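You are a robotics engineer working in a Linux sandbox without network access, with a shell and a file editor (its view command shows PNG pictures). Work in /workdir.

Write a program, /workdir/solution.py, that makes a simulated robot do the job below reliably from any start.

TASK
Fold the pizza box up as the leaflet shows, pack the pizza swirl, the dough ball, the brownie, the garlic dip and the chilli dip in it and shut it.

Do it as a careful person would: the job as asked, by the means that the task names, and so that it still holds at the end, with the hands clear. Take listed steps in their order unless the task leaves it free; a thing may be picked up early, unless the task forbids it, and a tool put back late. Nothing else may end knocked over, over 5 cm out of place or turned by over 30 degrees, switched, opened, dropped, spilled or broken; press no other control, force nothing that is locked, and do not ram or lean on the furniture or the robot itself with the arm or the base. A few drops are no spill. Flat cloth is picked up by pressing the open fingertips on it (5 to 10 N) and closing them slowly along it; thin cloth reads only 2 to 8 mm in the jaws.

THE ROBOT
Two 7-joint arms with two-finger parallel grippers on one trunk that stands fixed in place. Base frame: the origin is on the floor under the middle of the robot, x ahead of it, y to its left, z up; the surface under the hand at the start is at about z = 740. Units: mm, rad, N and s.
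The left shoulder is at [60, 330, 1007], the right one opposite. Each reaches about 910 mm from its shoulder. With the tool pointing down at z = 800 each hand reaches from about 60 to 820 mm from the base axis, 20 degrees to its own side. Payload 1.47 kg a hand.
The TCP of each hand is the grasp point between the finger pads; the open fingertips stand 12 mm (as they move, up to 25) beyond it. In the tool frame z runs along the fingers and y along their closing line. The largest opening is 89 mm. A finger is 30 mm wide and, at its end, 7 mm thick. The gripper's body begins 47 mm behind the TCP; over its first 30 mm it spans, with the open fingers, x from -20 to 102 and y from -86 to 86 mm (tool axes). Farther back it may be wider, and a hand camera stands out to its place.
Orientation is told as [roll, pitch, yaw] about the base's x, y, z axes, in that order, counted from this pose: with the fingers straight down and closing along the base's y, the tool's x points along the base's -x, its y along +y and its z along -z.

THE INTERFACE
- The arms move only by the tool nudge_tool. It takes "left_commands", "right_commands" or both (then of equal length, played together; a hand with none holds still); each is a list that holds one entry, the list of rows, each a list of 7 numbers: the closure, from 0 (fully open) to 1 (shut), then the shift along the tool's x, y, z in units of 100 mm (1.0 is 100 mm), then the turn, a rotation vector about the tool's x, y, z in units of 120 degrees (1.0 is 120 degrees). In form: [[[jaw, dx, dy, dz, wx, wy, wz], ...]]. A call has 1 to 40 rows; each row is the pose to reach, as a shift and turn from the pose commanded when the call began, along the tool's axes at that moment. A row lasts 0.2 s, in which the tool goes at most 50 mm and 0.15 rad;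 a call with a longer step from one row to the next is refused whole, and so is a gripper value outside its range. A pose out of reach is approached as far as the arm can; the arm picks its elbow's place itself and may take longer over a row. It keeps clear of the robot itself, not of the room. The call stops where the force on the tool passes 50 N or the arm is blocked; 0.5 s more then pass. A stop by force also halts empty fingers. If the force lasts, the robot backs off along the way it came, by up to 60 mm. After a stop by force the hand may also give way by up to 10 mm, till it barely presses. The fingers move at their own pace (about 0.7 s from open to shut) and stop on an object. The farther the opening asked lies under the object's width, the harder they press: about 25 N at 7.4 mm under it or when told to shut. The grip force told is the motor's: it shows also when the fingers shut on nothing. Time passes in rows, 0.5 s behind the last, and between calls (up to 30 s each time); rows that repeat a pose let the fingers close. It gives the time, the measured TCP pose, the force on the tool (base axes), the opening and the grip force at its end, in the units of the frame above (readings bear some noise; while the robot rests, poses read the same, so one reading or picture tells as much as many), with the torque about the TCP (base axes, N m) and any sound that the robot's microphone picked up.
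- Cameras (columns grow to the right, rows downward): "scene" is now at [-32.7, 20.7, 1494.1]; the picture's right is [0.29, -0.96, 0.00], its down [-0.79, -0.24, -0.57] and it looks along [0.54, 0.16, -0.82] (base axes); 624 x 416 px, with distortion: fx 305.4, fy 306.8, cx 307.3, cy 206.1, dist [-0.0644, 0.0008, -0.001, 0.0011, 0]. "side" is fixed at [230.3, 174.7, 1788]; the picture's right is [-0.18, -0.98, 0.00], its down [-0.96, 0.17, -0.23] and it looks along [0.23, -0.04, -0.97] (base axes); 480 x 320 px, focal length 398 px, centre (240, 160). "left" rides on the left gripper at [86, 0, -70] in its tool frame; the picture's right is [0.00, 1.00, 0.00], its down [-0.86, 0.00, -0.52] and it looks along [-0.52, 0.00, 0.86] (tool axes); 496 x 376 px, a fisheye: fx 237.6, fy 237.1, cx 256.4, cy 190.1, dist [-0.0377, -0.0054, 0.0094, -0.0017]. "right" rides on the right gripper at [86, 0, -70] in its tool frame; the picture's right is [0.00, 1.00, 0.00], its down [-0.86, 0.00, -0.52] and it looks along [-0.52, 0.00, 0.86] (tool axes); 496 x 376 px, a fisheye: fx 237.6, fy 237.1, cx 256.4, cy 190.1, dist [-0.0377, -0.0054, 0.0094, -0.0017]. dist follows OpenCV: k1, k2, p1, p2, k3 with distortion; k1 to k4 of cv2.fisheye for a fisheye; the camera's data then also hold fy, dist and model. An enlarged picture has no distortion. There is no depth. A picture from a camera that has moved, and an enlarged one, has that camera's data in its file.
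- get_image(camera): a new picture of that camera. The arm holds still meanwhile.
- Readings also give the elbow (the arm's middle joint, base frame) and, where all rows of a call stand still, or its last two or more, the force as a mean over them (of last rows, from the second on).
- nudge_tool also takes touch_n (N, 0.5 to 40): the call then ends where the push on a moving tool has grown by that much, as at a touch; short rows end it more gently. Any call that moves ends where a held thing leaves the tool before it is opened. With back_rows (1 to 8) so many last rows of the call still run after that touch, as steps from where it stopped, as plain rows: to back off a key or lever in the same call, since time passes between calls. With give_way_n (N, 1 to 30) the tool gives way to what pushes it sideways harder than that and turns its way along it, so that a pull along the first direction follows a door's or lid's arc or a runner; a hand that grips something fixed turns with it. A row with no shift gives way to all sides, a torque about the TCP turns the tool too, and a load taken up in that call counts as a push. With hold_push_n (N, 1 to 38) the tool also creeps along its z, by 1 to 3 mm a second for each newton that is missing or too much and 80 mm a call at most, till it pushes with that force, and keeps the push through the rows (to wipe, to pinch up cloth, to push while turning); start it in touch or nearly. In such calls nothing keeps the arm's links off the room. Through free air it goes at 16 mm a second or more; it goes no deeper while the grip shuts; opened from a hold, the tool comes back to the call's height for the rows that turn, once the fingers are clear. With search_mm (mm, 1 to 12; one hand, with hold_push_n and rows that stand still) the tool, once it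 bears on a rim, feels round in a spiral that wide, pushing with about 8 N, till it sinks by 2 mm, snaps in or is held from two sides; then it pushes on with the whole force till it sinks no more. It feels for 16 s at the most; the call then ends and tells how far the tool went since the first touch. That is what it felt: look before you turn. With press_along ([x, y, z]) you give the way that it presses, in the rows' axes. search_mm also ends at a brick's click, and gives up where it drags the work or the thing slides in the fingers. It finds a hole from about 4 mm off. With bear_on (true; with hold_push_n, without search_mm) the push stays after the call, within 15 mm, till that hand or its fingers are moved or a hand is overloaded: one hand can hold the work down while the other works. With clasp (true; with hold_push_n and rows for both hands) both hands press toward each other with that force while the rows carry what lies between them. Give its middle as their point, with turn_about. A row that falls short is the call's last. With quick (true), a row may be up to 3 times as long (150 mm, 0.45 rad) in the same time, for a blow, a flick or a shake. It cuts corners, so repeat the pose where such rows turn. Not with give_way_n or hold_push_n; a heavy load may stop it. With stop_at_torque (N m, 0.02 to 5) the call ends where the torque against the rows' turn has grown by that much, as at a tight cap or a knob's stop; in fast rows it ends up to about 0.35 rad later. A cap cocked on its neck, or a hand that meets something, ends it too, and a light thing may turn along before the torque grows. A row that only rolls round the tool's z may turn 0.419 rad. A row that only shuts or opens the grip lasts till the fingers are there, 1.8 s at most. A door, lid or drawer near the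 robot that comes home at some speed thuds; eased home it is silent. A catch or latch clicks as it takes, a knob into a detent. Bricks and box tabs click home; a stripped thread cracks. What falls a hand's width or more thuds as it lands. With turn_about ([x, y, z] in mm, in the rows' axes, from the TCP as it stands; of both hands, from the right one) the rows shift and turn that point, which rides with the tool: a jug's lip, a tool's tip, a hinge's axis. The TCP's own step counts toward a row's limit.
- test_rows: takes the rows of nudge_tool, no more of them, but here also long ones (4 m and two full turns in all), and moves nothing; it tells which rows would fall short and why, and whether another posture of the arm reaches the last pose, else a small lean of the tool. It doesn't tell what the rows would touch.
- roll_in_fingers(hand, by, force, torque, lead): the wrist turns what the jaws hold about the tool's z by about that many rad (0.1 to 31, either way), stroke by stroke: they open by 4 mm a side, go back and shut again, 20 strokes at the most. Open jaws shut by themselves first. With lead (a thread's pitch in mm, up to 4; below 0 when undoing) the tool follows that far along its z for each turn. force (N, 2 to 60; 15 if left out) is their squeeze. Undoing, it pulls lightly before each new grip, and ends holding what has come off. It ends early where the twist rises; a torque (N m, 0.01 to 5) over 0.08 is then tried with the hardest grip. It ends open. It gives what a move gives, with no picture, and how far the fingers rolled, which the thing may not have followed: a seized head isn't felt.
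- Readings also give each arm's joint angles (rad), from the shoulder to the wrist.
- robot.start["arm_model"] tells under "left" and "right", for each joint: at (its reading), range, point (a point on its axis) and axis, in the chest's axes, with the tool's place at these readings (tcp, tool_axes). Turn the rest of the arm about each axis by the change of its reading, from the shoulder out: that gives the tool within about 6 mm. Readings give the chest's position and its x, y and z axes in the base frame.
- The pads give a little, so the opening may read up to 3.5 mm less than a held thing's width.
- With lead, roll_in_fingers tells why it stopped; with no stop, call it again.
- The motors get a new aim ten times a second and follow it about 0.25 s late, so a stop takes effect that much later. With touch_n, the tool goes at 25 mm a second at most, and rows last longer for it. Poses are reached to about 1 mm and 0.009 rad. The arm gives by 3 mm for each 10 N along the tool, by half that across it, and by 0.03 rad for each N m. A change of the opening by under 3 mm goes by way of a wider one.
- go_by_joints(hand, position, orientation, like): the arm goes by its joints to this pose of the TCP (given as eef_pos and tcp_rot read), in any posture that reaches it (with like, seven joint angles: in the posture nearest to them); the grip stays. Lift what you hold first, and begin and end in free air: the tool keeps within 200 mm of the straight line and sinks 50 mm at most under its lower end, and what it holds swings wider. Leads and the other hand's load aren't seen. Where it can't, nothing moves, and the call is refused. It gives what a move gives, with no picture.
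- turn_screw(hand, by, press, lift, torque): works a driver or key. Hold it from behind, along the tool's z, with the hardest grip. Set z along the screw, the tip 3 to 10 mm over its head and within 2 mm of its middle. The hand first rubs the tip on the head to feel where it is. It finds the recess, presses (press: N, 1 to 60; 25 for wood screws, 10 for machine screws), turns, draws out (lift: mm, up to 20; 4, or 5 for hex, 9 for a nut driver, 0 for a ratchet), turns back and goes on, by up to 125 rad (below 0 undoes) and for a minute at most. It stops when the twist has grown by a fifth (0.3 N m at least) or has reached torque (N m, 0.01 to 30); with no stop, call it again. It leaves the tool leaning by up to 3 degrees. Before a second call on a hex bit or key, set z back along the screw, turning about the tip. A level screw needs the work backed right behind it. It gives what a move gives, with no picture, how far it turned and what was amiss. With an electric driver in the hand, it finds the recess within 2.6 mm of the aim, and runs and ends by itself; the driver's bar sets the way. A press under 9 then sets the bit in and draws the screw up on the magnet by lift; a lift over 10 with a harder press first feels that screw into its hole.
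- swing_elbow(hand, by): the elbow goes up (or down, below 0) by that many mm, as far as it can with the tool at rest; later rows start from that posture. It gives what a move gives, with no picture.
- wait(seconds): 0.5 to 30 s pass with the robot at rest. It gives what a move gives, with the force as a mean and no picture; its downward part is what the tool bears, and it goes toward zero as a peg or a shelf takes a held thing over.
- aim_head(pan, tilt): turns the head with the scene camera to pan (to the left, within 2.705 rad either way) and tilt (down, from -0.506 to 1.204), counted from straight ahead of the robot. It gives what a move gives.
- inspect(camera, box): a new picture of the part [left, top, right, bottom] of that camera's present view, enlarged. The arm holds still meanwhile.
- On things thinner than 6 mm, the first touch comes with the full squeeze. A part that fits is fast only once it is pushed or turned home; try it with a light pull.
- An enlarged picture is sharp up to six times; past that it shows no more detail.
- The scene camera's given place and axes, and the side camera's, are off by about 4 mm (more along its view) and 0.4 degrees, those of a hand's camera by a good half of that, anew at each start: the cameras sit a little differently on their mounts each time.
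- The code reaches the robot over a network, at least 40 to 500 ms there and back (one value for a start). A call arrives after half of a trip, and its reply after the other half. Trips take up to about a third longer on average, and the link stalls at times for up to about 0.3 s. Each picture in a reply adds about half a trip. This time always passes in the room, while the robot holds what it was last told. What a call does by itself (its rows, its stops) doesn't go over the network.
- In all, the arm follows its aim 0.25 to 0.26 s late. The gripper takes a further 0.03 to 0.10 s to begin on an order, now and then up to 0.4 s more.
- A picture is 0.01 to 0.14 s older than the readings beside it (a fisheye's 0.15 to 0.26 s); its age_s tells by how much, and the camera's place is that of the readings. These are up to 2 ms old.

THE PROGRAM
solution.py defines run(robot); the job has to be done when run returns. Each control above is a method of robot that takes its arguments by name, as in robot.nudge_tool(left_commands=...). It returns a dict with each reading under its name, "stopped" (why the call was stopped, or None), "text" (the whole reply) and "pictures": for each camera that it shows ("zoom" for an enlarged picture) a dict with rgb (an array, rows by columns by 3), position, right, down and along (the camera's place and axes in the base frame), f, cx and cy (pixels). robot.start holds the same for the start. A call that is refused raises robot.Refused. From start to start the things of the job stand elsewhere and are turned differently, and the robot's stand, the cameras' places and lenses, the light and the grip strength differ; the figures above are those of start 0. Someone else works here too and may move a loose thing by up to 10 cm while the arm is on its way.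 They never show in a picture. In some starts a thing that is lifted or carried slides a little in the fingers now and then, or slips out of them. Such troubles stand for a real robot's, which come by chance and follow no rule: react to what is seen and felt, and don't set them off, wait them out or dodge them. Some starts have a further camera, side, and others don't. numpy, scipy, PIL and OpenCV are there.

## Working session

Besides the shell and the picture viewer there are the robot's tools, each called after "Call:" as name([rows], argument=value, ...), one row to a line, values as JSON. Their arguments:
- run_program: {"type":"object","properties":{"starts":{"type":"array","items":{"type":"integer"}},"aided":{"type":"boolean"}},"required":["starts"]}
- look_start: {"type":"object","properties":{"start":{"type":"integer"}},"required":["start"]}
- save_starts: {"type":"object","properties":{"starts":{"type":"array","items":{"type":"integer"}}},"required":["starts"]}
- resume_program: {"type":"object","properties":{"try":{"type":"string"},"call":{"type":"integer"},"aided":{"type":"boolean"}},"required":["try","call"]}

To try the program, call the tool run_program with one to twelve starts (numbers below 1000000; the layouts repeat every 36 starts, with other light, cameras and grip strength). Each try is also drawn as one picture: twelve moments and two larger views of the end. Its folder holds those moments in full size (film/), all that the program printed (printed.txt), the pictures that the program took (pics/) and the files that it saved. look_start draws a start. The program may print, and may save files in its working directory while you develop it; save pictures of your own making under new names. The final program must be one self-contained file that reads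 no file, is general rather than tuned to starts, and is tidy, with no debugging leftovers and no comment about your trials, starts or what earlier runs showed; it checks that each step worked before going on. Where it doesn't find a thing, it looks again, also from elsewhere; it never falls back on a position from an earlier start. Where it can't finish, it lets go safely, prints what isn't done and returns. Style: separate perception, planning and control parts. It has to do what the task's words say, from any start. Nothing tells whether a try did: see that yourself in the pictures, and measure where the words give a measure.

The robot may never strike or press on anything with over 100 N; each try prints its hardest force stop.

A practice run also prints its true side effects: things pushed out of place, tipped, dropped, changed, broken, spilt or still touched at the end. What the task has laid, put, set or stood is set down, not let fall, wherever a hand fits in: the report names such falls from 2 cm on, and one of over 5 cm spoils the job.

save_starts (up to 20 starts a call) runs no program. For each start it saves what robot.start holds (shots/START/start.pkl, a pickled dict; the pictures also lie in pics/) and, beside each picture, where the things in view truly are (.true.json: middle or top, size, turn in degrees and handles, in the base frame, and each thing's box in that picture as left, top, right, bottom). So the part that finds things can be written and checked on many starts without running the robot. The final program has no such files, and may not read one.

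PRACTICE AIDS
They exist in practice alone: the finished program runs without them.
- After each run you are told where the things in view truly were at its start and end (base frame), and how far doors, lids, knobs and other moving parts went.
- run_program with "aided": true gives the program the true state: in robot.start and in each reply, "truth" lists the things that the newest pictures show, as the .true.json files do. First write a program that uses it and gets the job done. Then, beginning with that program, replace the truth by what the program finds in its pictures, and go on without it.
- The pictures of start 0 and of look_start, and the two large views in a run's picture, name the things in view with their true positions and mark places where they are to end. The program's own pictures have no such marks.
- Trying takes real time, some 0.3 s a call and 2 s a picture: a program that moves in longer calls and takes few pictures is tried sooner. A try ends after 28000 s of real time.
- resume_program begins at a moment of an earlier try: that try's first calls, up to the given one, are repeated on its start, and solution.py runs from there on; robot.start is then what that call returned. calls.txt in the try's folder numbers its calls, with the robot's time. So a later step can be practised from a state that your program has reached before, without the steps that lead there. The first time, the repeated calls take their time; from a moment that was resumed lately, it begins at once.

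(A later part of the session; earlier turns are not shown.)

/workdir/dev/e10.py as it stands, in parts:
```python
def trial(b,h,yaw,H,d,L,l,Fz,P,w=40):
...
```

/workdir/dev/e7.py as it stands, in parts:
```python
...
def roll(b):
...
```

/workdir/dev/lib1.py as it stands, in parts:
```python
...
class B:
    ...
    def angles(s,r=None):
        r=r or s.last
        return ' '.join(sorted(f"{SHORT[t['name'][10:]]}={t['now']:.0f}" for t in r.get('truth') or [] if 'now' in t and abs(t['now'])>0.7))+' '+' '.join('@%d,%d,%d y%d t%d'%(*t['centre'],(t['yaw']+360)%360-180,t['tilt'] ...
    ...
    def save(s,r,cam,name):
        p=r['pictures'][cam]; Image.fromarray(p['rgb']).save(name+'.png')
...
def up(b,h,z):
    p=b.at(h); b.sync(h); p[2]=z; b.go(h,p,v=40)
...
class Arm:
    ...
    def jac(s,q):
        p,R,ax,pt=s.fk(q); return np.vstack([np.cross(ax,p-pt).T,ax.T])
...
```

View /workdir/v.png

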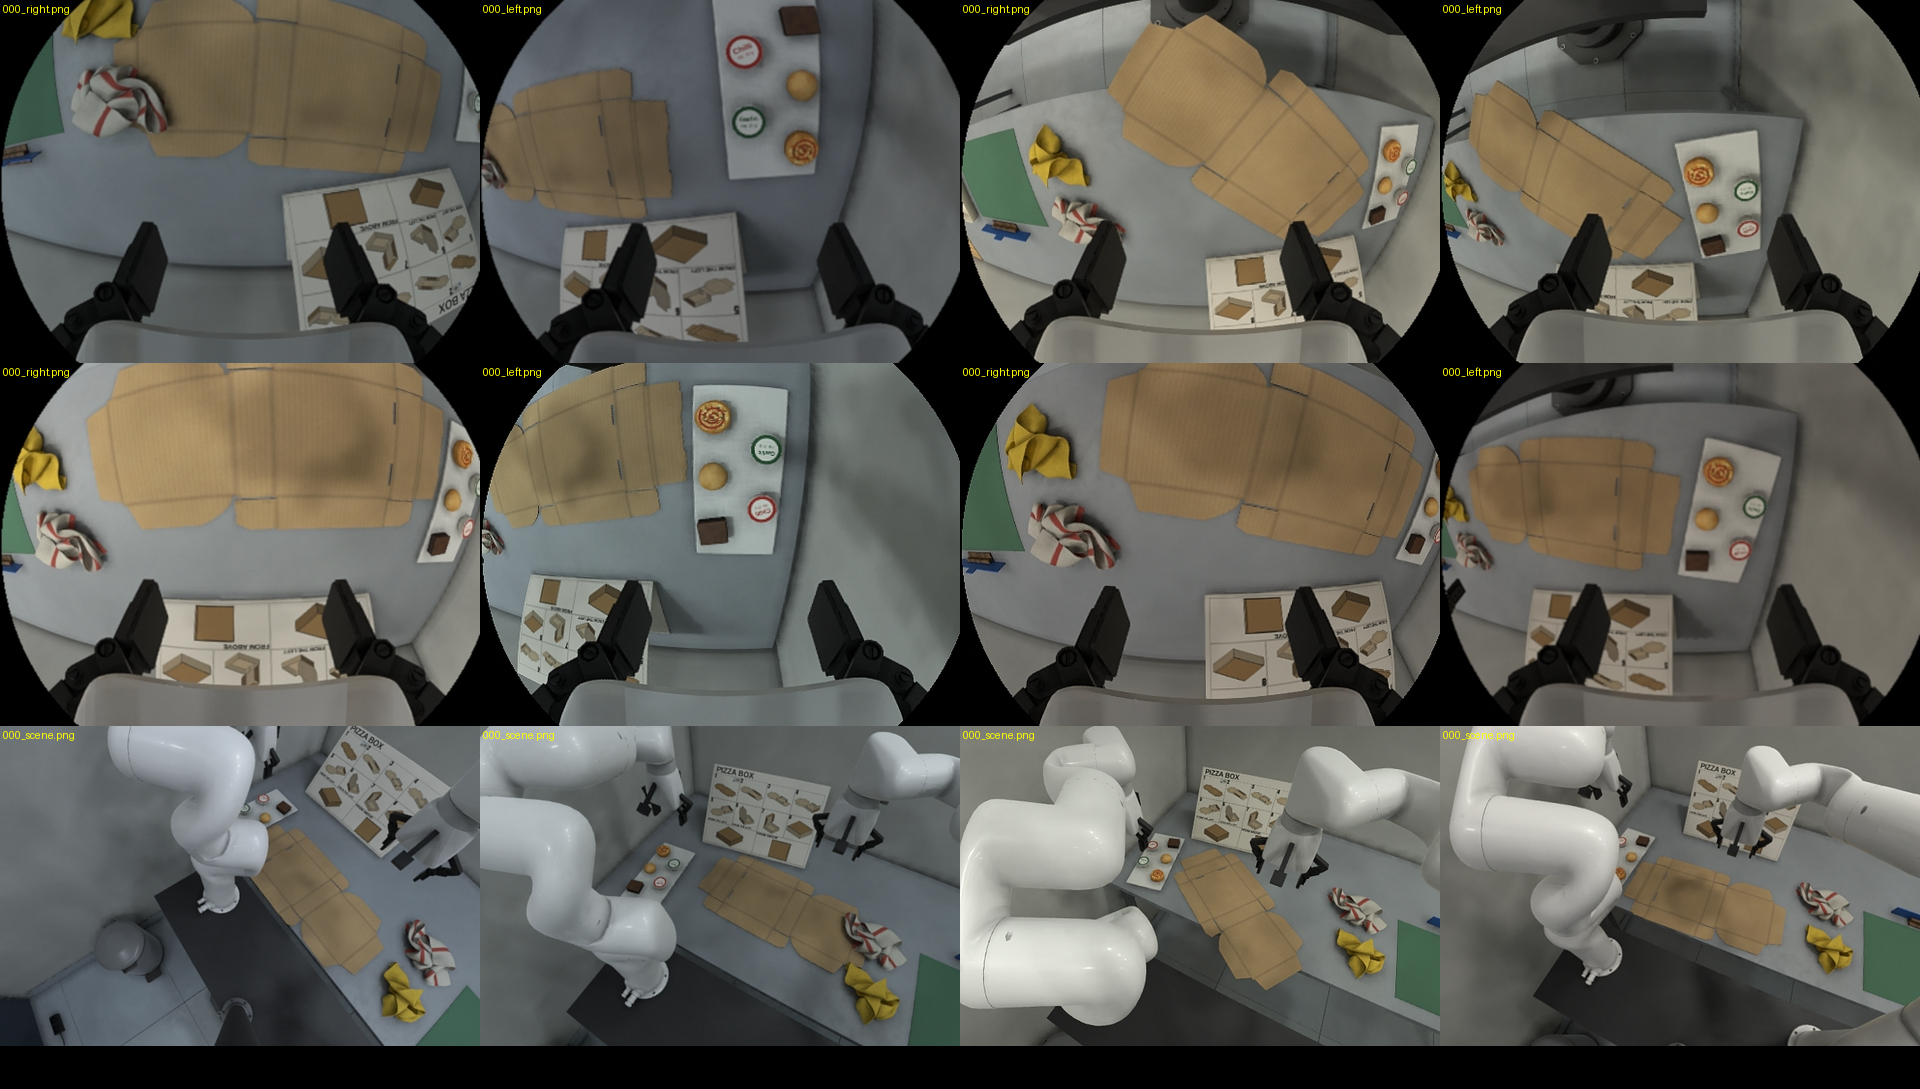

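```bash
mkdir -p /workdir/src; cd /workdir/src; cat > p0_model.py <<'E'
"""Fold a flat pizza box, pack five things in it and shut it, with two arms.

The file has five parts: models (card, arms), perception, planning, control and the job.

Box frame: origin on the table under the middle of the box's floor, Y toward the front wall,
X toward the far side wall, Z up. Lengths are in mm, angles in degrees, forces in N.
"""
import re
from collections import namedtuple

import cv2
import numpy as np
from scipy.optimize import least_squares
from scipy.spatial.transform import Rotation

# =============================================================================================
# Models
# =============================================================================================

HANDS = ("left", "right")
TABLE_Z = 740.0
CARD = 3.0
X, Y, Z = np.eye(3)


class Trouble(Exception):
    """A step did not work."""


def vec(*values):
    return np.array(values, float)


def sin(angle):
    return np.sin(np.radians(angle))


def cos(angle):
    return np.cos(np.radians(angle))


def unit(v):
    return v / np.maximum(np.linalg.norm(v, axis=-1, keepdims=True), 1e-9)


def turn(axis, angle):
    return Rotation.from_rotvec(np.asarray(axis) * np.radians(angle)).as_matrix()


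def wrap(angle, middle=0.0):
    return (angle - middle + 180) % 360 - 180 + middle


class Frame:
    """A place and a heading on the table."""

    def __init__(self, x=0.0, y=0.0, yaw=0.0):
        self.x, self.y, self.yaw = x, y, yaw
        self.origin = vec(x, y, TABLE_Z)
        self.axes = turn(Z, yaw)

    def to_base(self, points):
        return np.asarray(points, float) @ self.axes.T + self.origin

    def from_base(self, points):
        return (np.asarray(points, float) - self.origin) @ self.axes

    def gap(self, other):
        """How far the two frames' boxes lie apart, the turn counted at the lid."""
        return np.hypot(self.x - other.x, self.y - other.y) + 4 * abs(wrap(self.yaw - other.yaw))


class Panel:
    """One flat piece of the blank, with the crease that joins it to its parent."""

    def __init__(self, parent, hinge, out, outline):
        self.parent, self.hinge, self.out = parent, vec(*hinge, CARD / 2), out
        self.outline = np.array(outline, float)
        self.length = np.max((self.outline - self.hinge[:2]) @ out[:2])
        sense = np.sign(cv2.contourArea(self.outline.astype(np.float32), True))
        rim, normal = [], []
        for a, b in zip(self.outline, np.roll(self.outline, -1, 0)):
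            count = max(1, round(np.linalg.norm(b - a) / 4))
            along = unit(b - a)
            rim += [a + (b - a) * (i + 0.5) / count for i in range(count)]
            normal += [sense * vec(along[1], -along[0])] * count
        self.rim = np.c_[rim, np.zeros(len(rim))]
        self.normal = np.c_[normal, np.zeros(len(rim))]
        low, high = self.outline.min(0), self.outline.max(0)
        grid = np.mgrid[low[0] + 2:high[0]:7, low[1] + 2:high[1]:7].reshape(2, -1).T
        inner = [p for p in grid if cv2.pointPolygonTest(self.outline.astype(np.float32), tuple(p), True) > 1.5]
        self.face = np.c_[np.r_[inner, (self.rim - 1.5 * self.normal)[:, :2]], np.full(len(inner) + len(rim), CARD / 2)]


def die_cut():
    """The blank's panels, parents first."""
    def strip(half, y0, y1):
        return [(-half, y0), (half, y0), (half, y1), (-half, y1)]

    panels = {
        "floor": Panel(None, (0, 0), Y, strip(91.5, -96.5, 96.5)),
        "front wall": Panel("floor", (0, 96.5), Y, strip(92.5, 96.5, 149.5)),
        "wall top": Panel("front wall", (0, 149.5), Y, strip(88.7, 149.5, 156.3)),
        "inner wall": Panel("wall top", (0, 156.3), Y, strip(88.7, 156.3, 206.7)),
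        "back wall": Panel("floor", (0, -96.5), -Y, strip(91.4, -149.7, -96.5)),
        "lid": Panel("back wall", (0, -149.7), -Y, strip(87.5, -333, -149.7)),
        "flap": Panel("lid", (0, -333), -Y, [(-82, -333), (82, -333), (70.5, -377.5), (-70.5, -377.5)]),
    }
    side = [(91.5, -93.5), (144.4, -93.5), (144.4, 93.5), (91.5, 93.5)]
    ear = [(94.8, 93.3), (142.4, 93.3), (142.4, 133), (132.6, 153), (94.8, 153)]
    wing = [(87, -156), (97, -158.4), (105, -164.5), (114, -174), (123, -188.5), (132, -205), (132, -308.5),
            (87, -325.5)]
    for name, s in (("far", 1), ("near", -1)):
        panels[f"{name} side"] = Panel("floor", (91.5 * s, 0), s * X, np.multiply(side, (s, 1)))
        panels[f"{name} wing"] = Panel("lid", (87 * s, -260), s * X, np.multiply(wing, (s, 1)))
        for end, e in (("front", 1), ("back", -1)):
            panels[f"{name} {end} ear"] = Panel(f"{name} side", (118 * s, 93.3 * e), e * Y, np.multiply(ear, (s, e)))
    return panels


PANELS = die_cut()


def folded(angles):
    """For each panel, the rotation and shift that carry it from the flat blank to its place."""
    places = {}
    for name, panel in PANELS.items():
        rot, shift = places.get(panel.parent, (np.eye(3), np.zeros(3)))
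        own = turn(np.cross(panel.out, Z), angles.get(name, 0.0))
        places[name] = rot @ own, rot @ (panel.hinge - own @ panel.hinge) + shift
    return places


def placed(places, name, points):
    rot, shift = places[name]
    return points @ rot.T + shift


def carried_by(name):
    """A panel and all that hang on it."""
    return [name] + [n for child, p in PANELS.items() if p.parent == name for n in carried_by(child)]


Food = namedtuple("Food", "length width height")
FOODS = {
    "pizza swirl": Food(53, 53, 23),
    "dough ball": Food(46, 46, 29),
    "brownie": Food(48, 42, 21),
    "garlic dip": Food(47, 47, 24),
    "chilli dip": Food(47, 47, 24),
}
BOARD = 10.0

TOOL_DOWN = np.diag([-1.0, 1.0, -1.0])
FULL_OPENING = 89.0


def finger_reach(opening):
    """How far the fingertips stand beyond the TCP: the fingers swing on parallel links."""
    return np.sqrt(55 ** 2 - (opening / 2 - 9.035) ** 2) - 30.04


class ArmModel:
    """Kinematics and springiness of one arm."""

    JOINT_GIVE = vec(0.8, 1.2, 1.3, 0.8, 1.5, 2.0, 1.0) * 1e-6

    def __init__(self, start, hand):
        model, chest = start["arm_model"][hand], vec(*start["chest position"])
        self.zero, self.axes = vec(*model["at"]), unit(np.array(model["axis"], float))
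        self.points = np.array(model["point"]) + chest
        self.tcp = vec(*model["tcp"]) + chest
        self.shoulder = self.points[0]

    def chain(self, joints):
        """The joints' axes and points, and the TCP, at these joint angles."""
        rot, shift, axes, points = np.eye(3), np.zeros(3), [], []
        for axis, point, change in zip(self.axes, self.points, np.array(joints) - self.zero):
            axes.append(rot @ axis)
            points.append(rot @ point + shift)
            step = Rotation.from_rotvec(axes[-1] * change).as_matrix()
            rot, shift = step @ rot, step @ (shift - points[-1]) + points[-1]
        return np.array(axes), np.array(points), rot @ self.tcp + shift

    def give(self, joints):
        """How far the tool yields to a force, in mm per N, as a matrix in base axes."""
        axes, points, tcp = self.chain(joints)
        jacobian = np.cross(axes, tcp + 22 * unit(tcp - points[6]) - points).T
        return jacobian @ np.diag(self.JOINT_GIVE) @ jacobian.T + 0.2 * np.eye(3)


def tool_pose(reading, hand):
    rot = Rotation.from_euler("xyz", reading[f"{hand}_tcp_rot"]).as_matrix() @ TOOL_DOWN
    return vec(*reading[f"{hand}_eef_pos"]), rot


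def robot_capsules(arms, reading):
    """Both arms and grippers as (end, end, radius, owner), for telling what they hide."""
    capsules = []
    for hand, arm in arms.items():
        _, p, _ = arm.chain(reading[f"{hand}_joint angles"])
        tcp, rot = tool_pose(reading, hand)
        half = reading[f"{hand}_width"] / 2
        capsules += [(p[0] - 270 * Z, p[0], 75, None), (p[0], p[3], 85, None), (p[3], p[4], 95, None),
                     (p[4], p[6], 65, hand)]
        parts = [((0, -35, -72), (0, 35, -72), 38, None), ((0, -25, -120), (0, 25, -120), 42, hand),
                 ((86, 0, -70), (30, 0, -110), 24, hand), ((-70, 0, -100), (-30, 0, -120), 24, hand)]
        for s in (-1, 1):
            parts += [((0, s * (half + 4), 16), (0, s * (half + 8), -20), 19, None),
                      ((0, s * (half + 14), -20), (0, s * (half / 2 + 36), -50), 22, None)]
        capsules += [(tcp + rot @ a, tcp + rot @ b, r, owner) for a, b, r, owner in parts]
    return capsules
E
cat > p1_see.py <<'E'


# =============================================================================================
# Perception
# =============================================================================================

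class View:
    """One picture with its camera. `mounts` holds each camera's estimated mounting error."""

    def __init__(self, camera, picture, reading, arms, mounts):
        self.camera, self.data, self.mounts = camera, picture, mounts
        self.rgb = cv2.GaussianBlur(picture["rgb"].astype(np.float32), (0, 0), 0.7)
        self.warmth = (self.rgb[..., 0] - self.rgb[..., 2]) / (self.rgb.sum(-1) + 15)
        self.axes = np.array([picture[k] for k in ("right", "down", "along")], float)
        self.position = vec(*picture["position"])
        self.carrier = tool_pose(reading, camera)[1] if camera in HANDS else np.eye(3)
        self.capsules = [c[:3] for c in robot_capsules(arms, reading) if c[3] != camera]

    def rays(self, points):
        error = self.mounts[self.camera]
        axes = self.axes @ Rotation.from_rotvec(self.carrier @ np.radians(error[3:])).as_matrix()
        return (points - self.position - self.carrier @ error[:3]) @ axes.T

    def project(self, points):
        x, y, z = np.moveaxis(self.rays(points), -1, 0)
        data = self.data
        if data.get("model") == "fisheye":
            r = np.maximum(np.hypot(x, y), 1e-9)
            t = np.minimum(np.arctan2(r, z), 1.5)
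            scale = t * (1 + sum(k * t ** (2 * i + 2) for i, k in enumerate(data["dist"]))) / r
            u, v = x * scale, y * scale
        else:
            u, v = np.clip(x / np.maximum(z, 1), -1.8, 1.8), np.clip(y / np.maximum(z, 1), -1.8, 1.8)
            if "dist" in data:
                k1, k2, p1, p2, k3 = data["dist"]
                r2 = u * u + v * v
                radial = 1 + k1 * r2 + k2 * r2 ** 2 + k3 * r2 ** 3
                u, v = (u * radial + 2 * p1 * u * v + p2 * (r2 + 2 * u * u),
                        v * radial + p1 * (r2 + 2 * v * v) + 2 * p2 * u * v)
        return np.stack([data["f"] * u + data["cx"], data.get("fy", data["f"]) * v + data["cy"]], -1)

    def pixels_per_mm(self, points):
        return self.data["f"] / np.linalg.norm(points - self.position, axis=-1)

    def sees(self, points):
        """Which points lie in the picture and are not hidden by the robot."""
        size = np.array(self.rgb.shape[1::-1])
        pixels = self.project(points)
        ok = np.all((pixels > 3) & (pixels < size - 4), -1)
        if self.data.get("model") == "fisheye":
            ok &= unit(self.rays(points))[..., 2] > cos(58)
        sight = points - self.position
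        length = np.linalg.norm(sight, axis=-1)
        sight = sight / length[..., None]
        for a, b, radius in self.capsules:
            for centre in np.linspace(a, b, int(2 * np.linalg.norm(b - a) / radius) + 2) - self.position:
                depth = np.clip(sight @ centre, 0, length)
                ok &= centre @ centre - 2 * depth * (sight @ centre) + depth ** 2 > radius ** 2
        return ok

    @staticmethod
    def sample(image, pixels):
        grid = pixels.astype(np.float32).reshape(len(pixels), -1, 2)
        values = cv2.remap(image, grid, None, cv2.INTER_LINEAR, borderMode=cv2.BORDER_REPLICATE)
        return values.reshape(pixels.shape[:-1] + image.shape[2:])

    def cardness(self, frame):
        """A picture that is 1 on brown card and 0 on grey things, scaled by the levels near the box."""
        points = frame.to_base(np.mgrid[-200:200:8, -380:260:8, 2:3].reshape(3, -1).T)
        warmth = self.sample(self.warmth, self.project(points))[self.sees(points)]
        if len(warmth) < 50:
            return np.zeros_like(self.warmth)
        grey, brown = -0.02, 0.22
        for _ in range(3):
            warm = warmth > (grey + brown) / 2
            grey = np.median(warmth[~warm]) if (~warm).sum() > 20 else grey
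            brown = np.median(warmth[warm]) if warm.sum() > 20 else brown
        return (self.warmth - grey) / max(brown - grey, 0.12)

    def silhouette(self, frame, angles, names):
        mask, places = np.zeros(self.warmth.shape, np.uint8), folded(angles)
        for name in names:
            for height in (0, CARD):
                pixels = self.project(frame.to_base(placed(places, name, PANELS[name].rim + height * Z)))
                cv2.fillPoly(mask, [np.round(pixels * 8).astype(np.int32)], 255, shift=3)
        return mask


def table_grid(xs, ys, height):
    """Base-frame points of a level grid; rows run along x."""
    return np.stack(np.broadcast_arrays(xs[:, None], ys[None, :], TABLE_Z + height), -1).astype(float)


def search_box(views, angles, guess, yaws, radius):
    """Coarse pose of the box: its shadow on the table plane is matched to where the card shows."""
    step, half = 4.0, 420
    xs = guess.x + np.arange(-half - radius, half + radius + 1, step)
    ys = guess.y + np.arange(-half - radius, half + radius + 1, step)
    grid, places = table_grid(xs, ys, CARD), folded(angles)
    evidence = [((2 * np.clip(v.sample(v.cardness(guess), v.project(grid)), 0, 1) - 1) * v.sees(grid)).astype(np.float32)
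                for v in views]
    best = (-np.inf, guess)
    for yaw in yaws:
        frame, score = Frame(guess.x, guess.y, yaw), 0
        for view, seen in zip(views, evidence):
            shape = np.zeros((int(2 * half / step) + 1,) * 2, np.float32)
            for name, panel in PANELS.items():
                points = frame.to_base(placed(places, name, panel.rim + CARD * Z))
                drop = np.maximum(view.position[2] - points[:, 2:], 20)
                shadow = view.position + (points - view.position) * (view.position[2] - TABLE_Z - CARD) / drop
                cells = (shadow - frame.origin + half)[:, 1::-1] / step
                cv2.fillPoly(shape, [np.round(cells).astype(np.int32)], 1)
            score = score + cv2.matchTemplate(seen, 2 * shape - cv2.dilate(shape, np.ones((11, 11))), cv2.TM_CCORR)
        i, j = np.unravel_index(np.argmax(score), score.shape)
        if score[i, j] > best[0]:
            best = (score[i, j], Frame(xs[i] + half, ys[j] + half, yaw))
    return best[1]


Edges = namedtuple("Edges", "view points normals pixels weights expected")


def match_edges(view, frame, angles, firm, gate):
    """Finds in the picture the outline of the firm panels, within `gate` mm of where it is expected."""
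    places, cardness = folded(angles), view.cardness(frame)
    low, high, outer, ahead = (np.concatenate([placed(places, n, offset(PANELS[n])) for n in firm]) for offset in (
        lambda p: p.rim, lambda p: p.rim + CARD * Z, lambda p: p.rim + p.normal,
        lambda p: p.rim + np.cross(Z, p.normal)))
    at_low, at_high, at_outer, at_ahead = (view.project(frame.to_base(p)) for p in (low, high, outer, ahead))
    normals = unit(at_ahead - at_low)[:, ::-1] * (1, -1)
    normals *= np.sign(np.sum(normals * (at_outer - at_low), 1))[:, None]
    upper = (np.sum(normals * (at_high - at_low), 1) > 0)[:, None]
    points, pixels = np.where(upper, high, low), np.where(upper, at_high, at_low)
    scale = view.pixels_per_mm(frame.to_base(points))
    span = np.maximum(2.5 * scale, 2.0)

    def along(image, offsets):
        return view.sample(image, pixels[:, None] + normals[:, None] * offsets[..., None])

    loose = view.silhouette(frame, angles, [n for n in PANELS if n not in firm])
    clear = view.sample(cv2.distanceTransform(255 - loose, cv2.DIST_L2, 3), pixels) > 10 * scale
    keep = along(view.silhouette(frame, angles, firm), span[:, None] * vec(0.7, 1.5, 3)).max(1) < 128
    keep &= clear & view.sees(frame.to_base(points))
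    offsets = np.maximum(gate * scale, 1.5)[:, None] * np.linspace(-1, 1, 25)
    level = along(cardness, offsets) - 0.5
    falls = (level[:, :-1] > 0) & (level[:, 1:] <= 0)
    falls &= (along(cardness, offsets - span[:, None]) > 0.65)[:, :-1]
    falls &= (along(cardness, offsets + span[:, None]) < 0.35)[:, 1:]
    i, k = np.arange(len(points)), np.argmin(np.where(falls, np.abs(offsets[:, :-1]), np.inf), 1)
    share = level[i, k] / np.maximum(level[i, k] - level[i, k + 1], 1e-6)
    found = pixels + normals * (offsets[i, k] + share * (offsets[i, k + 1] - offsets[i, k]))[:, None]
    ok = keep & falls.any(1)
    return Edges(view, points[ok], normals[ok], found[ok], 1 / np.hypot(0.4, 0.5 * scale[ok]), keep.sum())


def fit_box(views, angles, firm, guess, calibrate=False):
    """The pose that lays the model's outline on the pictures' edges, or None where they don't bear it out.

    With `calibrate`, the mounting errors of the cameras are fitted along with it.
    """
    mounts = views[0].mounts
    cameras = sorted({v.camera for v in views}) if calibrate else []
    spread = np.concatenate([[30, 30, 10]] + [vec(3, 3, 3, 0.3, 0.3, 0.3) * (0.6 if c in HANDS else 1) for c in cameras])
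    prior = np.r_[guess.x, guess.y, guess.yaw, np.zeros(6 * len(cameras))]
    values = np.concatenate([prior[:3]] + [mounts[c] for c in cameras])

    def misfit(trial, matches):
        for i, camera in enumerate(cameras):
            mounts[camera] = trial[3 + 6 * i:9 + 6 * i]
        frame = Frame(*trial[:3])
        errors = np.concatenate([np.sum((m.view.project(frame.to_base(m.points)) - m.pixels) * m.normals, 1) * m.weights
                                 for m in matches])
        return np.r_[errors / (1 + errors ** 2 / 2) ** 0.25 / 3, (trial - prior) / spread]

    for gate in (14, 8, 4, 2.5):
        matches = [match_edges(v, Frame(*values[:3]), angles, firm, gate) for v in views]
        result = least_squares(misfit, values, args=(matches,), x_scale=spread, max_nfev=12)
        values = result.x
    misfit(values, matches)
    doubt = np.sqrt(np.diag(np.linalg.inv(result.jac[:, :3].T @ result.jac[:, :3])))
    share = sum(len(m.points) for m in matches) / max(1, sum(m.expected for m in matches))
    return Frame(*values[:3]) if share > 0.45 and max(doubt[0], doubt[1], 3 * doubt[2]) < 1.0 else None


def possible_angles(views, frame, angles, name, candidates):
    """The candidate angles at which a panel would not cover anything that shows as bare table."""
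    pictures = [v.cardness(frame) for v in views]
    bare = []
    for angle in candidates:
        places = folded({**angles, name: angle})
        parts = [name] if "side" in name else [n for n in carried_by(name) if "wing" not in n or n == name]
        points = frame.to_base(np.concatenate([placed(places, n, PANELS[n].face) for n in parts]))
        misses = np.any([(v.sample(c, v.project(points)) < 0.3) & v.sees(points) for v, c in zip(views, pictures)], 0)
        bare.append(misses.mean())
    return np.asarray(candidates)[np.array(bare) < min(bare) + 0.02], min(bare)
E
cd /workdir; cat > dev/t1.py <<'E'
import pickle,json,glob,sys,time
exec(open('src/p0_model.py').read()+open('src/p1_see.py').read())
np.set_printoptions(precision=1,suppress=True,linewidth=200)
def truth(i):
    T={}
    for f in glob.glob(f'shots/{i}/pics/*.true.json'):
        d=json.load(open(f)); d=d if isinstance(d,list) else d.get('things',d)
        for t in d: T[t['name']]=t
    return T
def load(i):
    s=pickle.load(open(f'shots/{i}/start.pkl','rb')); arms={h:ArmModel(s,h) for h in HANDS}; mounts={c:np.zeros(6) for c in HANDS+('scene',)}
    return s,[View(c,s['pictures'][c],s,arms,mounts) for c in ('scene','left','right')],mounts
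def draw(v,m,fr,z=2):
    im=cv2.resize(v.data['rgb'],None,fx=z,fy=z,interpolation=cv2.INTER_CUBIC)
    for p in v.project(fr.to_base(m.points)): cv2.circle(im,tuple(np.round((p+.5)*z-.5).astype(int)),0,(0,255,0))
    return im
if __name__=='__main__':
  for i in range(36):
    s,vs,mounts=load(i); b=truth(i)['pizza box']; t0=time.time()
    g=search_box(vs,{},Frame(470,130,0),np.arange(-180,180,4),300); t1=time.time()
    f=fit_box(vs,{},list(PANELS),g,True); t2=time.time()
    ms=[match_edges(v,f,{},list(PANELS),2.5) for v in vs]
    rms=[np.std(np.sum((m.view.project(f.to_base(m.points))-m.pixels)*m.normals,1)) for m in ms]
    print(i,vec(g.x,g.y,g.yaw)-vec(*b['centre'][:2],wrap(b['yaw']+180)),vec(f.x,f.y,f.yaw)-vec(*b['centre'][:2],wrap(b['yaw']+180)),[f'{len(m.points)}/{m.expected}' for m in ms],np.round(rms,2).tolist(),mounts['scene'],mounts['right'],'%.1f %.1f'%(t1-t0,t2-t1))
E
python3 dev/t1.py
```

```text
0 [3. 4. 0.] [ 2.3  0.1 -0.3] ['405/422', '231/238', '255/288'] [0.29, 0.29, 0.36] [-3.6 -0.9  1.1  0.3  0.  -0.1] [-1.9 -0.5  1.2  0.1  0.2 -0.1] 5.2 0.6
1 [-3.  2. -1.] [-1.8 -2.3 -0.1] ['420/424', '311/316', '429/433'] [0.29, 0.42, 0.34] [-6.3 -3.9  4.5  0.4  0.2  0.3] [-0.5  1.2  2.  -0.1  0.   0.1] 5.2 0.6
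2 [ 1.  0. -2.] [ 1.4 -0.6 -0.3] ['420/423', '299/306', '422/429'] [0.3, 0.42, 0.37] [-0.5  0.7  0.1 -0.3  0.4  0.1] [ 0.3  0.3 -1.9 -0.   0.1  0.1] 5.2 0.7
3 [ 2. -2.  0.] [ 0.3 -1.2  0.1] ['418/422', '271/276', '428/433'] [0.3, 0.45, 0.37] [-1.6  1.  -3.1 -0.2 -0.   0.1] [ 1.  -1.1 -0.8 -0.2  0.   0.1] 5.2 0.6
4 [1. 1. 1.] [ 2.1 -1.2 -0.3] ['383/385', '204/204', '278/280'] [0.35, 0.25, 0.32] [ 2.5  1.2 -3.3 -0.1 -0.   0.2] [ 0.4  0.2 -1.  -0.   0.   0.1] 5.1 0.6
5 [-2. -1.  0.] [-2.3 -1.2 -0.4] ['383/388', '319/343', '390/409'] [0.26, 0.36, 0.32] [-1.  -1.5 -0.8  0.1 -0.  -0. ] [-1.6  0.7  2.9  0.   0.1  0.1] 5.1 0.6
6 [-2. -3.  1.] [ 0.  -2.1  0. ] ['344/371', '188/222', '352/368'] [0.33, 0.37, 0.5] [ 1.5  1.7 -0.4  0.   0.1 -0.2] [ 0.1 -0.7 -3.  -0.3  0.   0. ] 5.2 0.8
7 [ 0. -3.  1.] [-1.8 -2.8 -0.3] ['417/421', '198/229', '276/278'] [0.36, 0.4, 0.33] [-0.1  0.2 -4.4  0.3 -0.2 -0.1] [ 0.5  1.5 -3.2  0.1 -0.  -0. ] 5.2 0.6
8 [ 3. -1. -2.] [ 0.2 -2.1 -0.1] ['390/394', '387/413', '367/367'] [0.34, 0.41, 0.32] [ 1.3 -0.4 -6.3 -0.  -0.1 -0.2] [ 2.   0.8 -1.8  0.   0.   0. ] 5.1 0.7
9 [ 1.  3. -1.] [-0.2 -0.2  0. ] ['405/408', '201/208', '318/324'] [0.34, 0.26, 0.38] [-1.7  1.5 -0.   0.1  0.2  0.1] [-0.4 -0.6  1.4 -0.   0.1  0.1] 5.1 0.6
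10 [-2.  3.  2.] [-2.7  1.2  0.1] ['340/353', '365/399', '354/368'] [0.37, 0.35, 0.46] [-1.7 -3.9 -5.3  0.4 -0.3 -0. ] [-0.5 -0.7  3.1 -0.   0.3 -0. ] 5.2 0.7
11 [-2. -4. -1.] [-2.3 -0.9 -0.4] ['413/416', '215/233', '403/408'] [0.33, 0.36, 0.38] [ 0.8  2.  -3.4  0.   0.1 -0.4] [ 1.3  0.4 -2.   0.1  0.1 -0.1] 5.1 0.6
12 [1. 3. 0.] [-0.5 -2.4 -0. ] ['406/408', '324/327', '359/366'] [0.32, 0.38, 0.39] [-2.4 -2.  -0.   0.4 -0.3  0.2] [-0.1  1.  -0.8  0.2  0.1  0.1] 5.1 0.6
13 [ 1. -1.  1.] [ 0.3 -0.1  0.1] ['374/417', '191/200', '247/301'] [0.39, 0.49, 0.47] [-2.8  0.2 -1.9 -0.1  0.1  0.1] [-0.5 -1.   0.8  0.1  0.1 -0. ] 5.0 0.6
14 [-6.  0.  2.] [ 0.1 -2.4  0.4] ['416/420', '282/298', '384/388'] [0.29, 0.32, 0.29] [ 4.3  2.5 -2.1  0.2  0.5 -0.2] [ 1.   0.2 -0.3 -0.  -0.1 -0. ] 5.1 0.6
15 [0. 2. 0.] [-1.3 -0.3 -0. ] ['325/341', '390/417', '343/345'] [0.25, 0.36, 0.31] [-1.  -1.2  0.6  0.2 -0.   0.4] [ 0.3  0.9  1.8 -0.  -0.   0.1] 5.0 0.6
16 [0. 1. 1.] [ 1.5  1.3 -0.3] ['400/418', '323/363', '400/416'] [0.32, 0.31, 0.39] [-1.7 -2.1 -1.8  0.  -0.1  0.2] [-1.   1.2 -1.7  0.2  0.2  0. ] 5.0 0.6
17 [-5.  1.  1.] [-5.1 -1.9  0.1] ['387/420', '313/328', '293/297'] [0.35, 0.45, 0.29] [-2.7 -1.  -1.6  0.3 -0.1 -0. ] [-1.4  0.8  2.1  0.   0.1 -0.1] 5.0 0.6
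18 [-3. -4.  0.] [-2.  -1.1 -0.1] ['379/383', '310/325', '376/383'] [0.37, 0.41, 0.38] [ 1.9  1.7 -5.3 -0.1  0.  -0.3] [ 0.3  0.5 -2.6  0.   0.2 -0.1] 5.0 0.6
19 [-3. -2.  1.] [ 1.5 -4.1  0.2] ['297/309', '300/328', '313/330'] [0.33, 0.42, 0.35] [-2.6 -1.3 -0.6  0.1 -0.   0.2] [ 0.4 -0.1 -0.1 -0.   0.1  0. ] 5.0 0.6
20 [-1.  1.  1.] [ 0.5 -2.9  0.4] ['417/419', '290/306', '423/427'] [0.28, 0.36, 0.35] [ 1.   0.  -0.5  0.2  0.2 -0. ] [-0.6 -0.2  2.1 -0.2 -0.  -0.1] 5.0 0.6
21 [-2.  3.  2.] [-2.5  0.6  0.5] ['376/419', '292/349', '358/398'] [0.38, 0.38, 0.41] [ 2.1 -1.  -6.6  0.1 -0.1  0.2] [ 1.2 -0.1 -2.7 -0.1  0.2  0. ] 5.1 0.6
22 [-5.  2.  0.] [ 1.  -0.6 -0.5] ['412/416', '297/319', '363/365'] [0.3, 0.35, 0.41] [-0.2 -0.9  0.3  0.3  0.3  0. ] [-0.8 -0.2  2.4 -0.1  0.1 -0.1] 5.0 0.6
23 [ 7.  2. -2.] [ 1.2 -0.7 -0.1] ['415/417', '336/353', '320/323'] [0.26, 0.33, 0.3] [-2.7 -0.6 -0.2  0.2 -0.2 -0. ] [ 0.   0.7  0.3 -0.1  0.  -0. ] 5.0 0.6
24 [-2. -1. -1.] [-1.5 -1.2  0.5] ['396/400', '331/349', '371/373'] [0.32, 0.35, 0.44] [-1.9  1.9  0.3 -0.2  0.2  0.2] [-0.2  0.4  3.1 -0.1  0.  -0. ] 4.9 0.6
25 [-2. -2. -2.] [-1.2 -3.  -0.5] ['368/371', '184/184', '367/371'] [0.29, 0.18, 0.26] [ 5.9  0.9 -5.5 -0.1  0.   0.2] [ 0.3 -0.  -2.3 -0.1 -0.   0.2] 5.0 0.6
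26 [0. 0. 1.] [-0.2 -1.  -0.1] ['389/420', '311/353', '358/403'] [0.36, 0.36, 0.34] [-1.8 -0.6 -3.8  0.  -0.2  0.2] [-0.8  1.6  1.6 -0.   0.1  0. ] 5.0 0.6
27 [-2.  1. -1.] [-1.3  0.2 -0. ] ['309/350', '337/395', '341/359'] [0.35, 0.33, 0.45] [-2.4 -2.  -0.8  0.   0.   0.1] [ 0.1  0.6  1.9  0.1  0.1 -0. ] 4.9 0.6
28 [-2. -3.  1.] [-0.3  0.5 -0.2] ['404/420', '240/249', '262/280'] [0.32, 0.41, 0.43] [-3.6  1.7  2.2 -0.1  0.  -0.2] [-0.9 -0.3 -2.3  0.1  0.1 -0. ] 5.0 0.6
29 [ 2. -1.  0.] [ 1.1 -0.8 -0.5] ['417/419', '229/238', '306/308'] [0.33, 0.28, 0.41] [-0.3  1.6 -0.6 -0.1 -0.  -0.2] [-3.6  1.   3.6  0.   0.2  0. ] 4.9 0.6
30 [-3.  5.  2.] [0.4 0.6 0.3] ['364/376', '264/297', '247/260'] [0.35, 0.37, 0.26] [-5.7 -2.7  2.3  0.1  0.1  0.2] [-2.4  0.5 -0.8  0.   0.1 -0.1] 4.9 0.6
31 [0. 0. 1.] [ 0.8 -1.1  0. ] ['389/421', '0/277', '408/430'] [0.31, nan, 0.35] [ 0.2 -0.  -3.8 -0.   0.1  0.1] [ 0.1  0.  -1.8  0.1  0.1  0. ] 5.0 0.5
32 [ 0. -1. -1.] [ 0.1  1.7 -0. ] ['362/419', '231/253', '305/354'] [0.37, 0.37, 0.43] [-3.   1.7 -1.5 -0.3  0.1  0. ] [0.4 2.9 1.  0.2 0.  0.1] 5.0 0.6
33 [ 3.  3. -2.] [ 0.7 -0.8 -0.2] ['418/420', '284/286', '397/402'] [0.3, 0.39, 0.33] [-1.9 -0.6 -1.5  0.5 -0.2 -0.1] [-1.   0.   2.4 -0.2  0.1 -0. ] 4.9 0.6
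34 [2. 6. 1.] [ 0.2 -1.8  0.4] ['416/419', '301/305', '377/380'] [0.26, 0.37, 0.31] [ 1.4 -1.2 -4.4  0.3 -0.4  0.3] [-0.8 -0.6 -1.5 -0.2  0.  -0. ] 4.9 0.6
35 [-6.  3.  1.] [1.2 0.2 0.1] ['420/422', '271/274', '380/388'] [0.34, 0.41, 0.46] [-3.8  0.6  7.2 -0.2  0.7  0.2] [-1.2  0.3  1.7 -0.1  0.  -0. ] 4.9 0.6
numpy/_core/_methods.py:222: RuntimeWarning: Degrees of freedom <= 0 for slice
  ret = _var(a, axis=axis, dtype=dtype, out=out, ddof=ddof,
numpy/_core/_methods.py:180: RuntimeWarning: invalid value encountered in divide
  arrmean = um.true_divide(arrmean, div, out=arrmean,
numpy/_core/_methods.py:214: RuntimeWarning: invalid value encountered in scalar divide
  ret = ret.dtype.type(ret / rcount)
```

```bash
cd /workdir; cat > dev/t2.py <<'E'
exec(open('dev/t1.py').read().split("if __name__")[0])
import collections
R=collections.defaultdict(list); E=[]
for i in range(36):
    s,vs,mounts=load(i); b=truth(i)['pizza box']; g=Frame(*b['centre'][:2],wrap(b['yaw']+180))
    f=fit_box(vs,{},list(PANELS),g,True); E.append(g.from_base(f.origin))
    lv=[]
    for v in vs:
        m=match_edges(v,f,{},list(PANELS),3.5); P=f.to_base(m.points)
        pts=f.to_base(np.mgrid[-200:200:8, -380:260:8, 2:3].reshape(3, -1).T); w=v.sample(v.warmth,v.project(pts))[v.sees(pts)]; lv+=list(np.percentile(w,[12,75]))
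        if not len(P): continue
        r=-np.sum((v.project(P)-m.pixels)*m.normals,1)
        for p,e,n,Pi in zip(m.points,r,m.normals,P):
            for name,pn in PANELS.items():
                d=np.abs(pn.rim[:,:2]-p[:2]).sum(1); k=d.argmin()
                if d[k]<1e-6:
                    sc=(v.project(Pi+f.axes@pn.normal[k])-v.project(Pi))@n
                    R[(name,tuple(np.round(pn.normal[k,:2],1).tolist()))].append((v.camera=='scene',p[2]>1,e/sc))
    if i in(31,12,2,7): print(i,np.round(lv,2).tolist())
print(np.mean(E,0),np.std(E,0))
for k,v in R.items():
    v=np.array(v)
    if len(v)>60: print(k,*['%s %5.2f (%d)'%(t,np.median(v[(v[:,0]==a)&(v[:,1]==b),2]),n) for t,a,b in(('sTop',1,1),('sBot',1,0),('hTop',0,1),('hBot',0,0)) if (n:=((v[:,0]==a)&(v[:,1]==b)).sum())>20])
E
python3 dev/t2.py
```

```text
2 [-0.02, 0.16, -0.0, 0.17, 0.0, 0.17]
7 [-0.0, 0.17, -0.04, 0.13, -0.01, 0.16]
12 [-0.01, 0.16, 0.0, 0.17, 0.01, 0.18]
31 [-0.07, 0.1, -0.09, 0.09, -0.08, 0.09]
[-0.1 -0.7  0. ] [1.6 1.4 0. ]
('front wall', (0.0, 1.0)) sTop  3.45 (31) hTop  1.59 (58)
('wall top', (1.0, -0.0)) sTop  0.57 (37) hTop  0.09 (38)
('inner wall', (1.0, -0.0)) sTop -1.68 (460) hTop -1.41 (728)
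('inner wall', (0.0, 1.0)) sTop  0.86 (1380) hTop  0.82 (1498) hBot  0.58 (1115)
('inner wall', (-1.0, -0.0)) sBot -1.61 (358) hTop -1.43 (358) hBot -1.36 (426)
('lid', (0.0, -1.0)) sTop -0.05 (58) hTop -0.36 (137)
('lid', (1.0, -0.0)) sTop  0.28 (70) hTop  0.73 (138)
('lid', (-1.0, -0.0)) sBot  0.90 (69) hTop  0.84 (54) hBot  0.82 (23)
('flap', (1.0, -0.3)) sTop -0.07 (355) hTop -0.02 (565)
('flap', (-0.0, -1.0)) sTop  0.06 (939) sBot  0.07 (105) hTop  0.10 (1178)
('flap', (-1.0, -0.3)) sBot -0.00 (365) hTop  0.06 (305) hBot  0.14 (86)
('far side', (1.0, -0.0)) sTop -0.24 (1580) hTop -0.13 (2696)
('far wing', (0.7, 0.7)) sTop -0.10 (90) hTop -0.23 (117)
('far wing', (0.8, 0.5)) sTop -0.05 (132) hTop -0.22 (208) hBot -0.59 (59)
('far wing', (0.9, 0.5)) sTop -0.27 (160) hTop -0.44 (275) hBot -0.64 (70)
('far wing', (1.0, 0.0)) sTop -0.31 (841) hTop -0.33 (1601)
('far wing', (0.4, -0.9)) sTop  0.44 (393) hTop  0.58 (680)
('far front ear', (1.0, -0.0)) sTop -0.08 (330) hTop  0.04 (467)
('far front ear', (0.9, 0.4)) sTop -0.35 (203) hTop -0.23 (280)
('far front ear', (0.0, 1.0)) sTop -0.41 (316) hTop -0.27 (280) hBot -0.75 (205)
('far back ear', (1.0, 0.0)) sTop -0.00 (314) hTop -0.05 (664)
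('far back ear', (0.9, -0.4)) sTop -0.10 (192) hTop  0.07 (407)
('far back ear', (-0.0, -1.0)) sTop  0.08 (75) sBot -0.24 (70) hTop  0.34 (327) hBot  0.25 (71)
('near side', (-1.0, 0.0)) sBot -0.18 (1684) hTop -0.13 (1549) hBot -0.02 (1311)
('near wing', (-0.7, 0.7)) sBot -0.08 (100) hTop  0.16 (36) hBot -0.13 (59)
('near wing', (-0.8, 0.5)) sBot -0.10 (144) hTop  0.04 (42) hBot -0.69 (158)
('near wing', (-0.9, 0.5)) sBot -0.29 (180) hTop -0.19 (57) hBot -1.05 (180)
('near wing', (-1.0, -0.0)) sBot -0.24 (936) hTop -0.33 (645) hBot -0.38 (368)
('near wing', (-0.4, -0.9)) sTop  0.42 (245) sBot  0.62 (167) hTop  0.32 (452)
('near front ear', (-1.0, 0.0)) sBot  0.03 (340) hTop  0.11 (317) hBot  0.26 (290)
('near front ear', (-0.9, 0.4)) sBot -0.34 (195) hTop -0.24 (181) hBot -0.18 (168)
('near front ear', (-0.0, 1.0)) sTop -0.57 (298) hTop -0.36 (293) hBot -0.68 (274)
('near back ear', (-1.0, -0.0)) sBot -0.01 (360) hTop -0.08 (273) hBot -0.01 (252)
('near back ear', (-0.9, -0.4)) sBot -0.29 (216) hTop -0.20 (231) hBot -0.17 (66)
('near back ear', (0.0, -1.0)) sTop -0.12 (78) sBot -0.07 (105) hTop  0.03 (205) hBot  0.09 (78)
```

```bash
cd /workdir; python3 - <<'E'
s=open('src/p0_model.py').read()
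s=s.replace('''        "inner wall": Panel("wall top", (0, 156.3), Y, strip(88.7, 156.3, 206.7)),''','''        "inner wall": Panel("wall top", (0, 156.3), Y, [(-87.2, 156.3), (87.2, 156.3)] + tabbed + [(-x, y) for x, y in tabbed[::-1]]),''')
s=s.replace('''    panels = {
        "floor"''','''    tabbed = [(87.2, 206.7), (67, 206.7), (65, 209.8), (36, 209.8), (34, 206.7)]
    panels = {
        "floor"''')
s=s.replace("strip(87.5, -333, -149.7)","strip(88.2, -333, -149.7)").replace("(132, -205), (132, -308.5),\n            (87, -325.5)]","(131.8, -205), (131.8, -309),\n            (87, -326)]")
open('src/p0_model.py','w').write(s)
s=open('src/p1_see.py').read()
s=s.replace("""        grey, brown = -0.02, 0.22
""","""        grey = np.percentile(self.warmth[self.rgb.sum(-1) > 100], 10)
        brown = grey + 0.18
""")
open('src/p1_see.py','w').write(s)
E
cat > dev/t3.py <<'E'
exec(open('dev/t1.py').read().split("if __name__")[0])
from PIL import Image
rows=[]
for i in (2,12,7,31,25,10):
    s,vs,mounts=load(i); b=truth(i)['pizza box']; f=Frame(*b['centre'][:2],wrap(b['yaw']+180))
    xs=np.arange(900,100,-4.); ys=np.arange(720,-480,-4.); G=table_grid(xs,ys,0); row=[]
    for v in vs:
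        rgb=v.sample(v.rgb,v.project(G)); ok=v.sees(G); L=np.log(rgb+4)
        loc=f.from_base(G); ring=ok&(np.abs(loc[...,0])<200)&(np.abs(loc[...,1]+80)<330)&(v.sample(v.cardness(f),v.project(G))<0.2)
        d=L-np.median(L[ring],0); br=d.mean(-1); ch=d-br[...,None]
        a=np.clip(128+250*br,0,255)[...,None].repeat(3,-1); c=np.clip(128+900*ch,0,255)
        a[~ok]=(0,0,90); c[~ok]=0; row+=[a,c]
    rows.append(np.hstack(row))
Image.fromarray(np.vstack(rows).astype(np.uint8)).save('v.png')
E
python3 dev/t3.py
```

```text
(no output)
```

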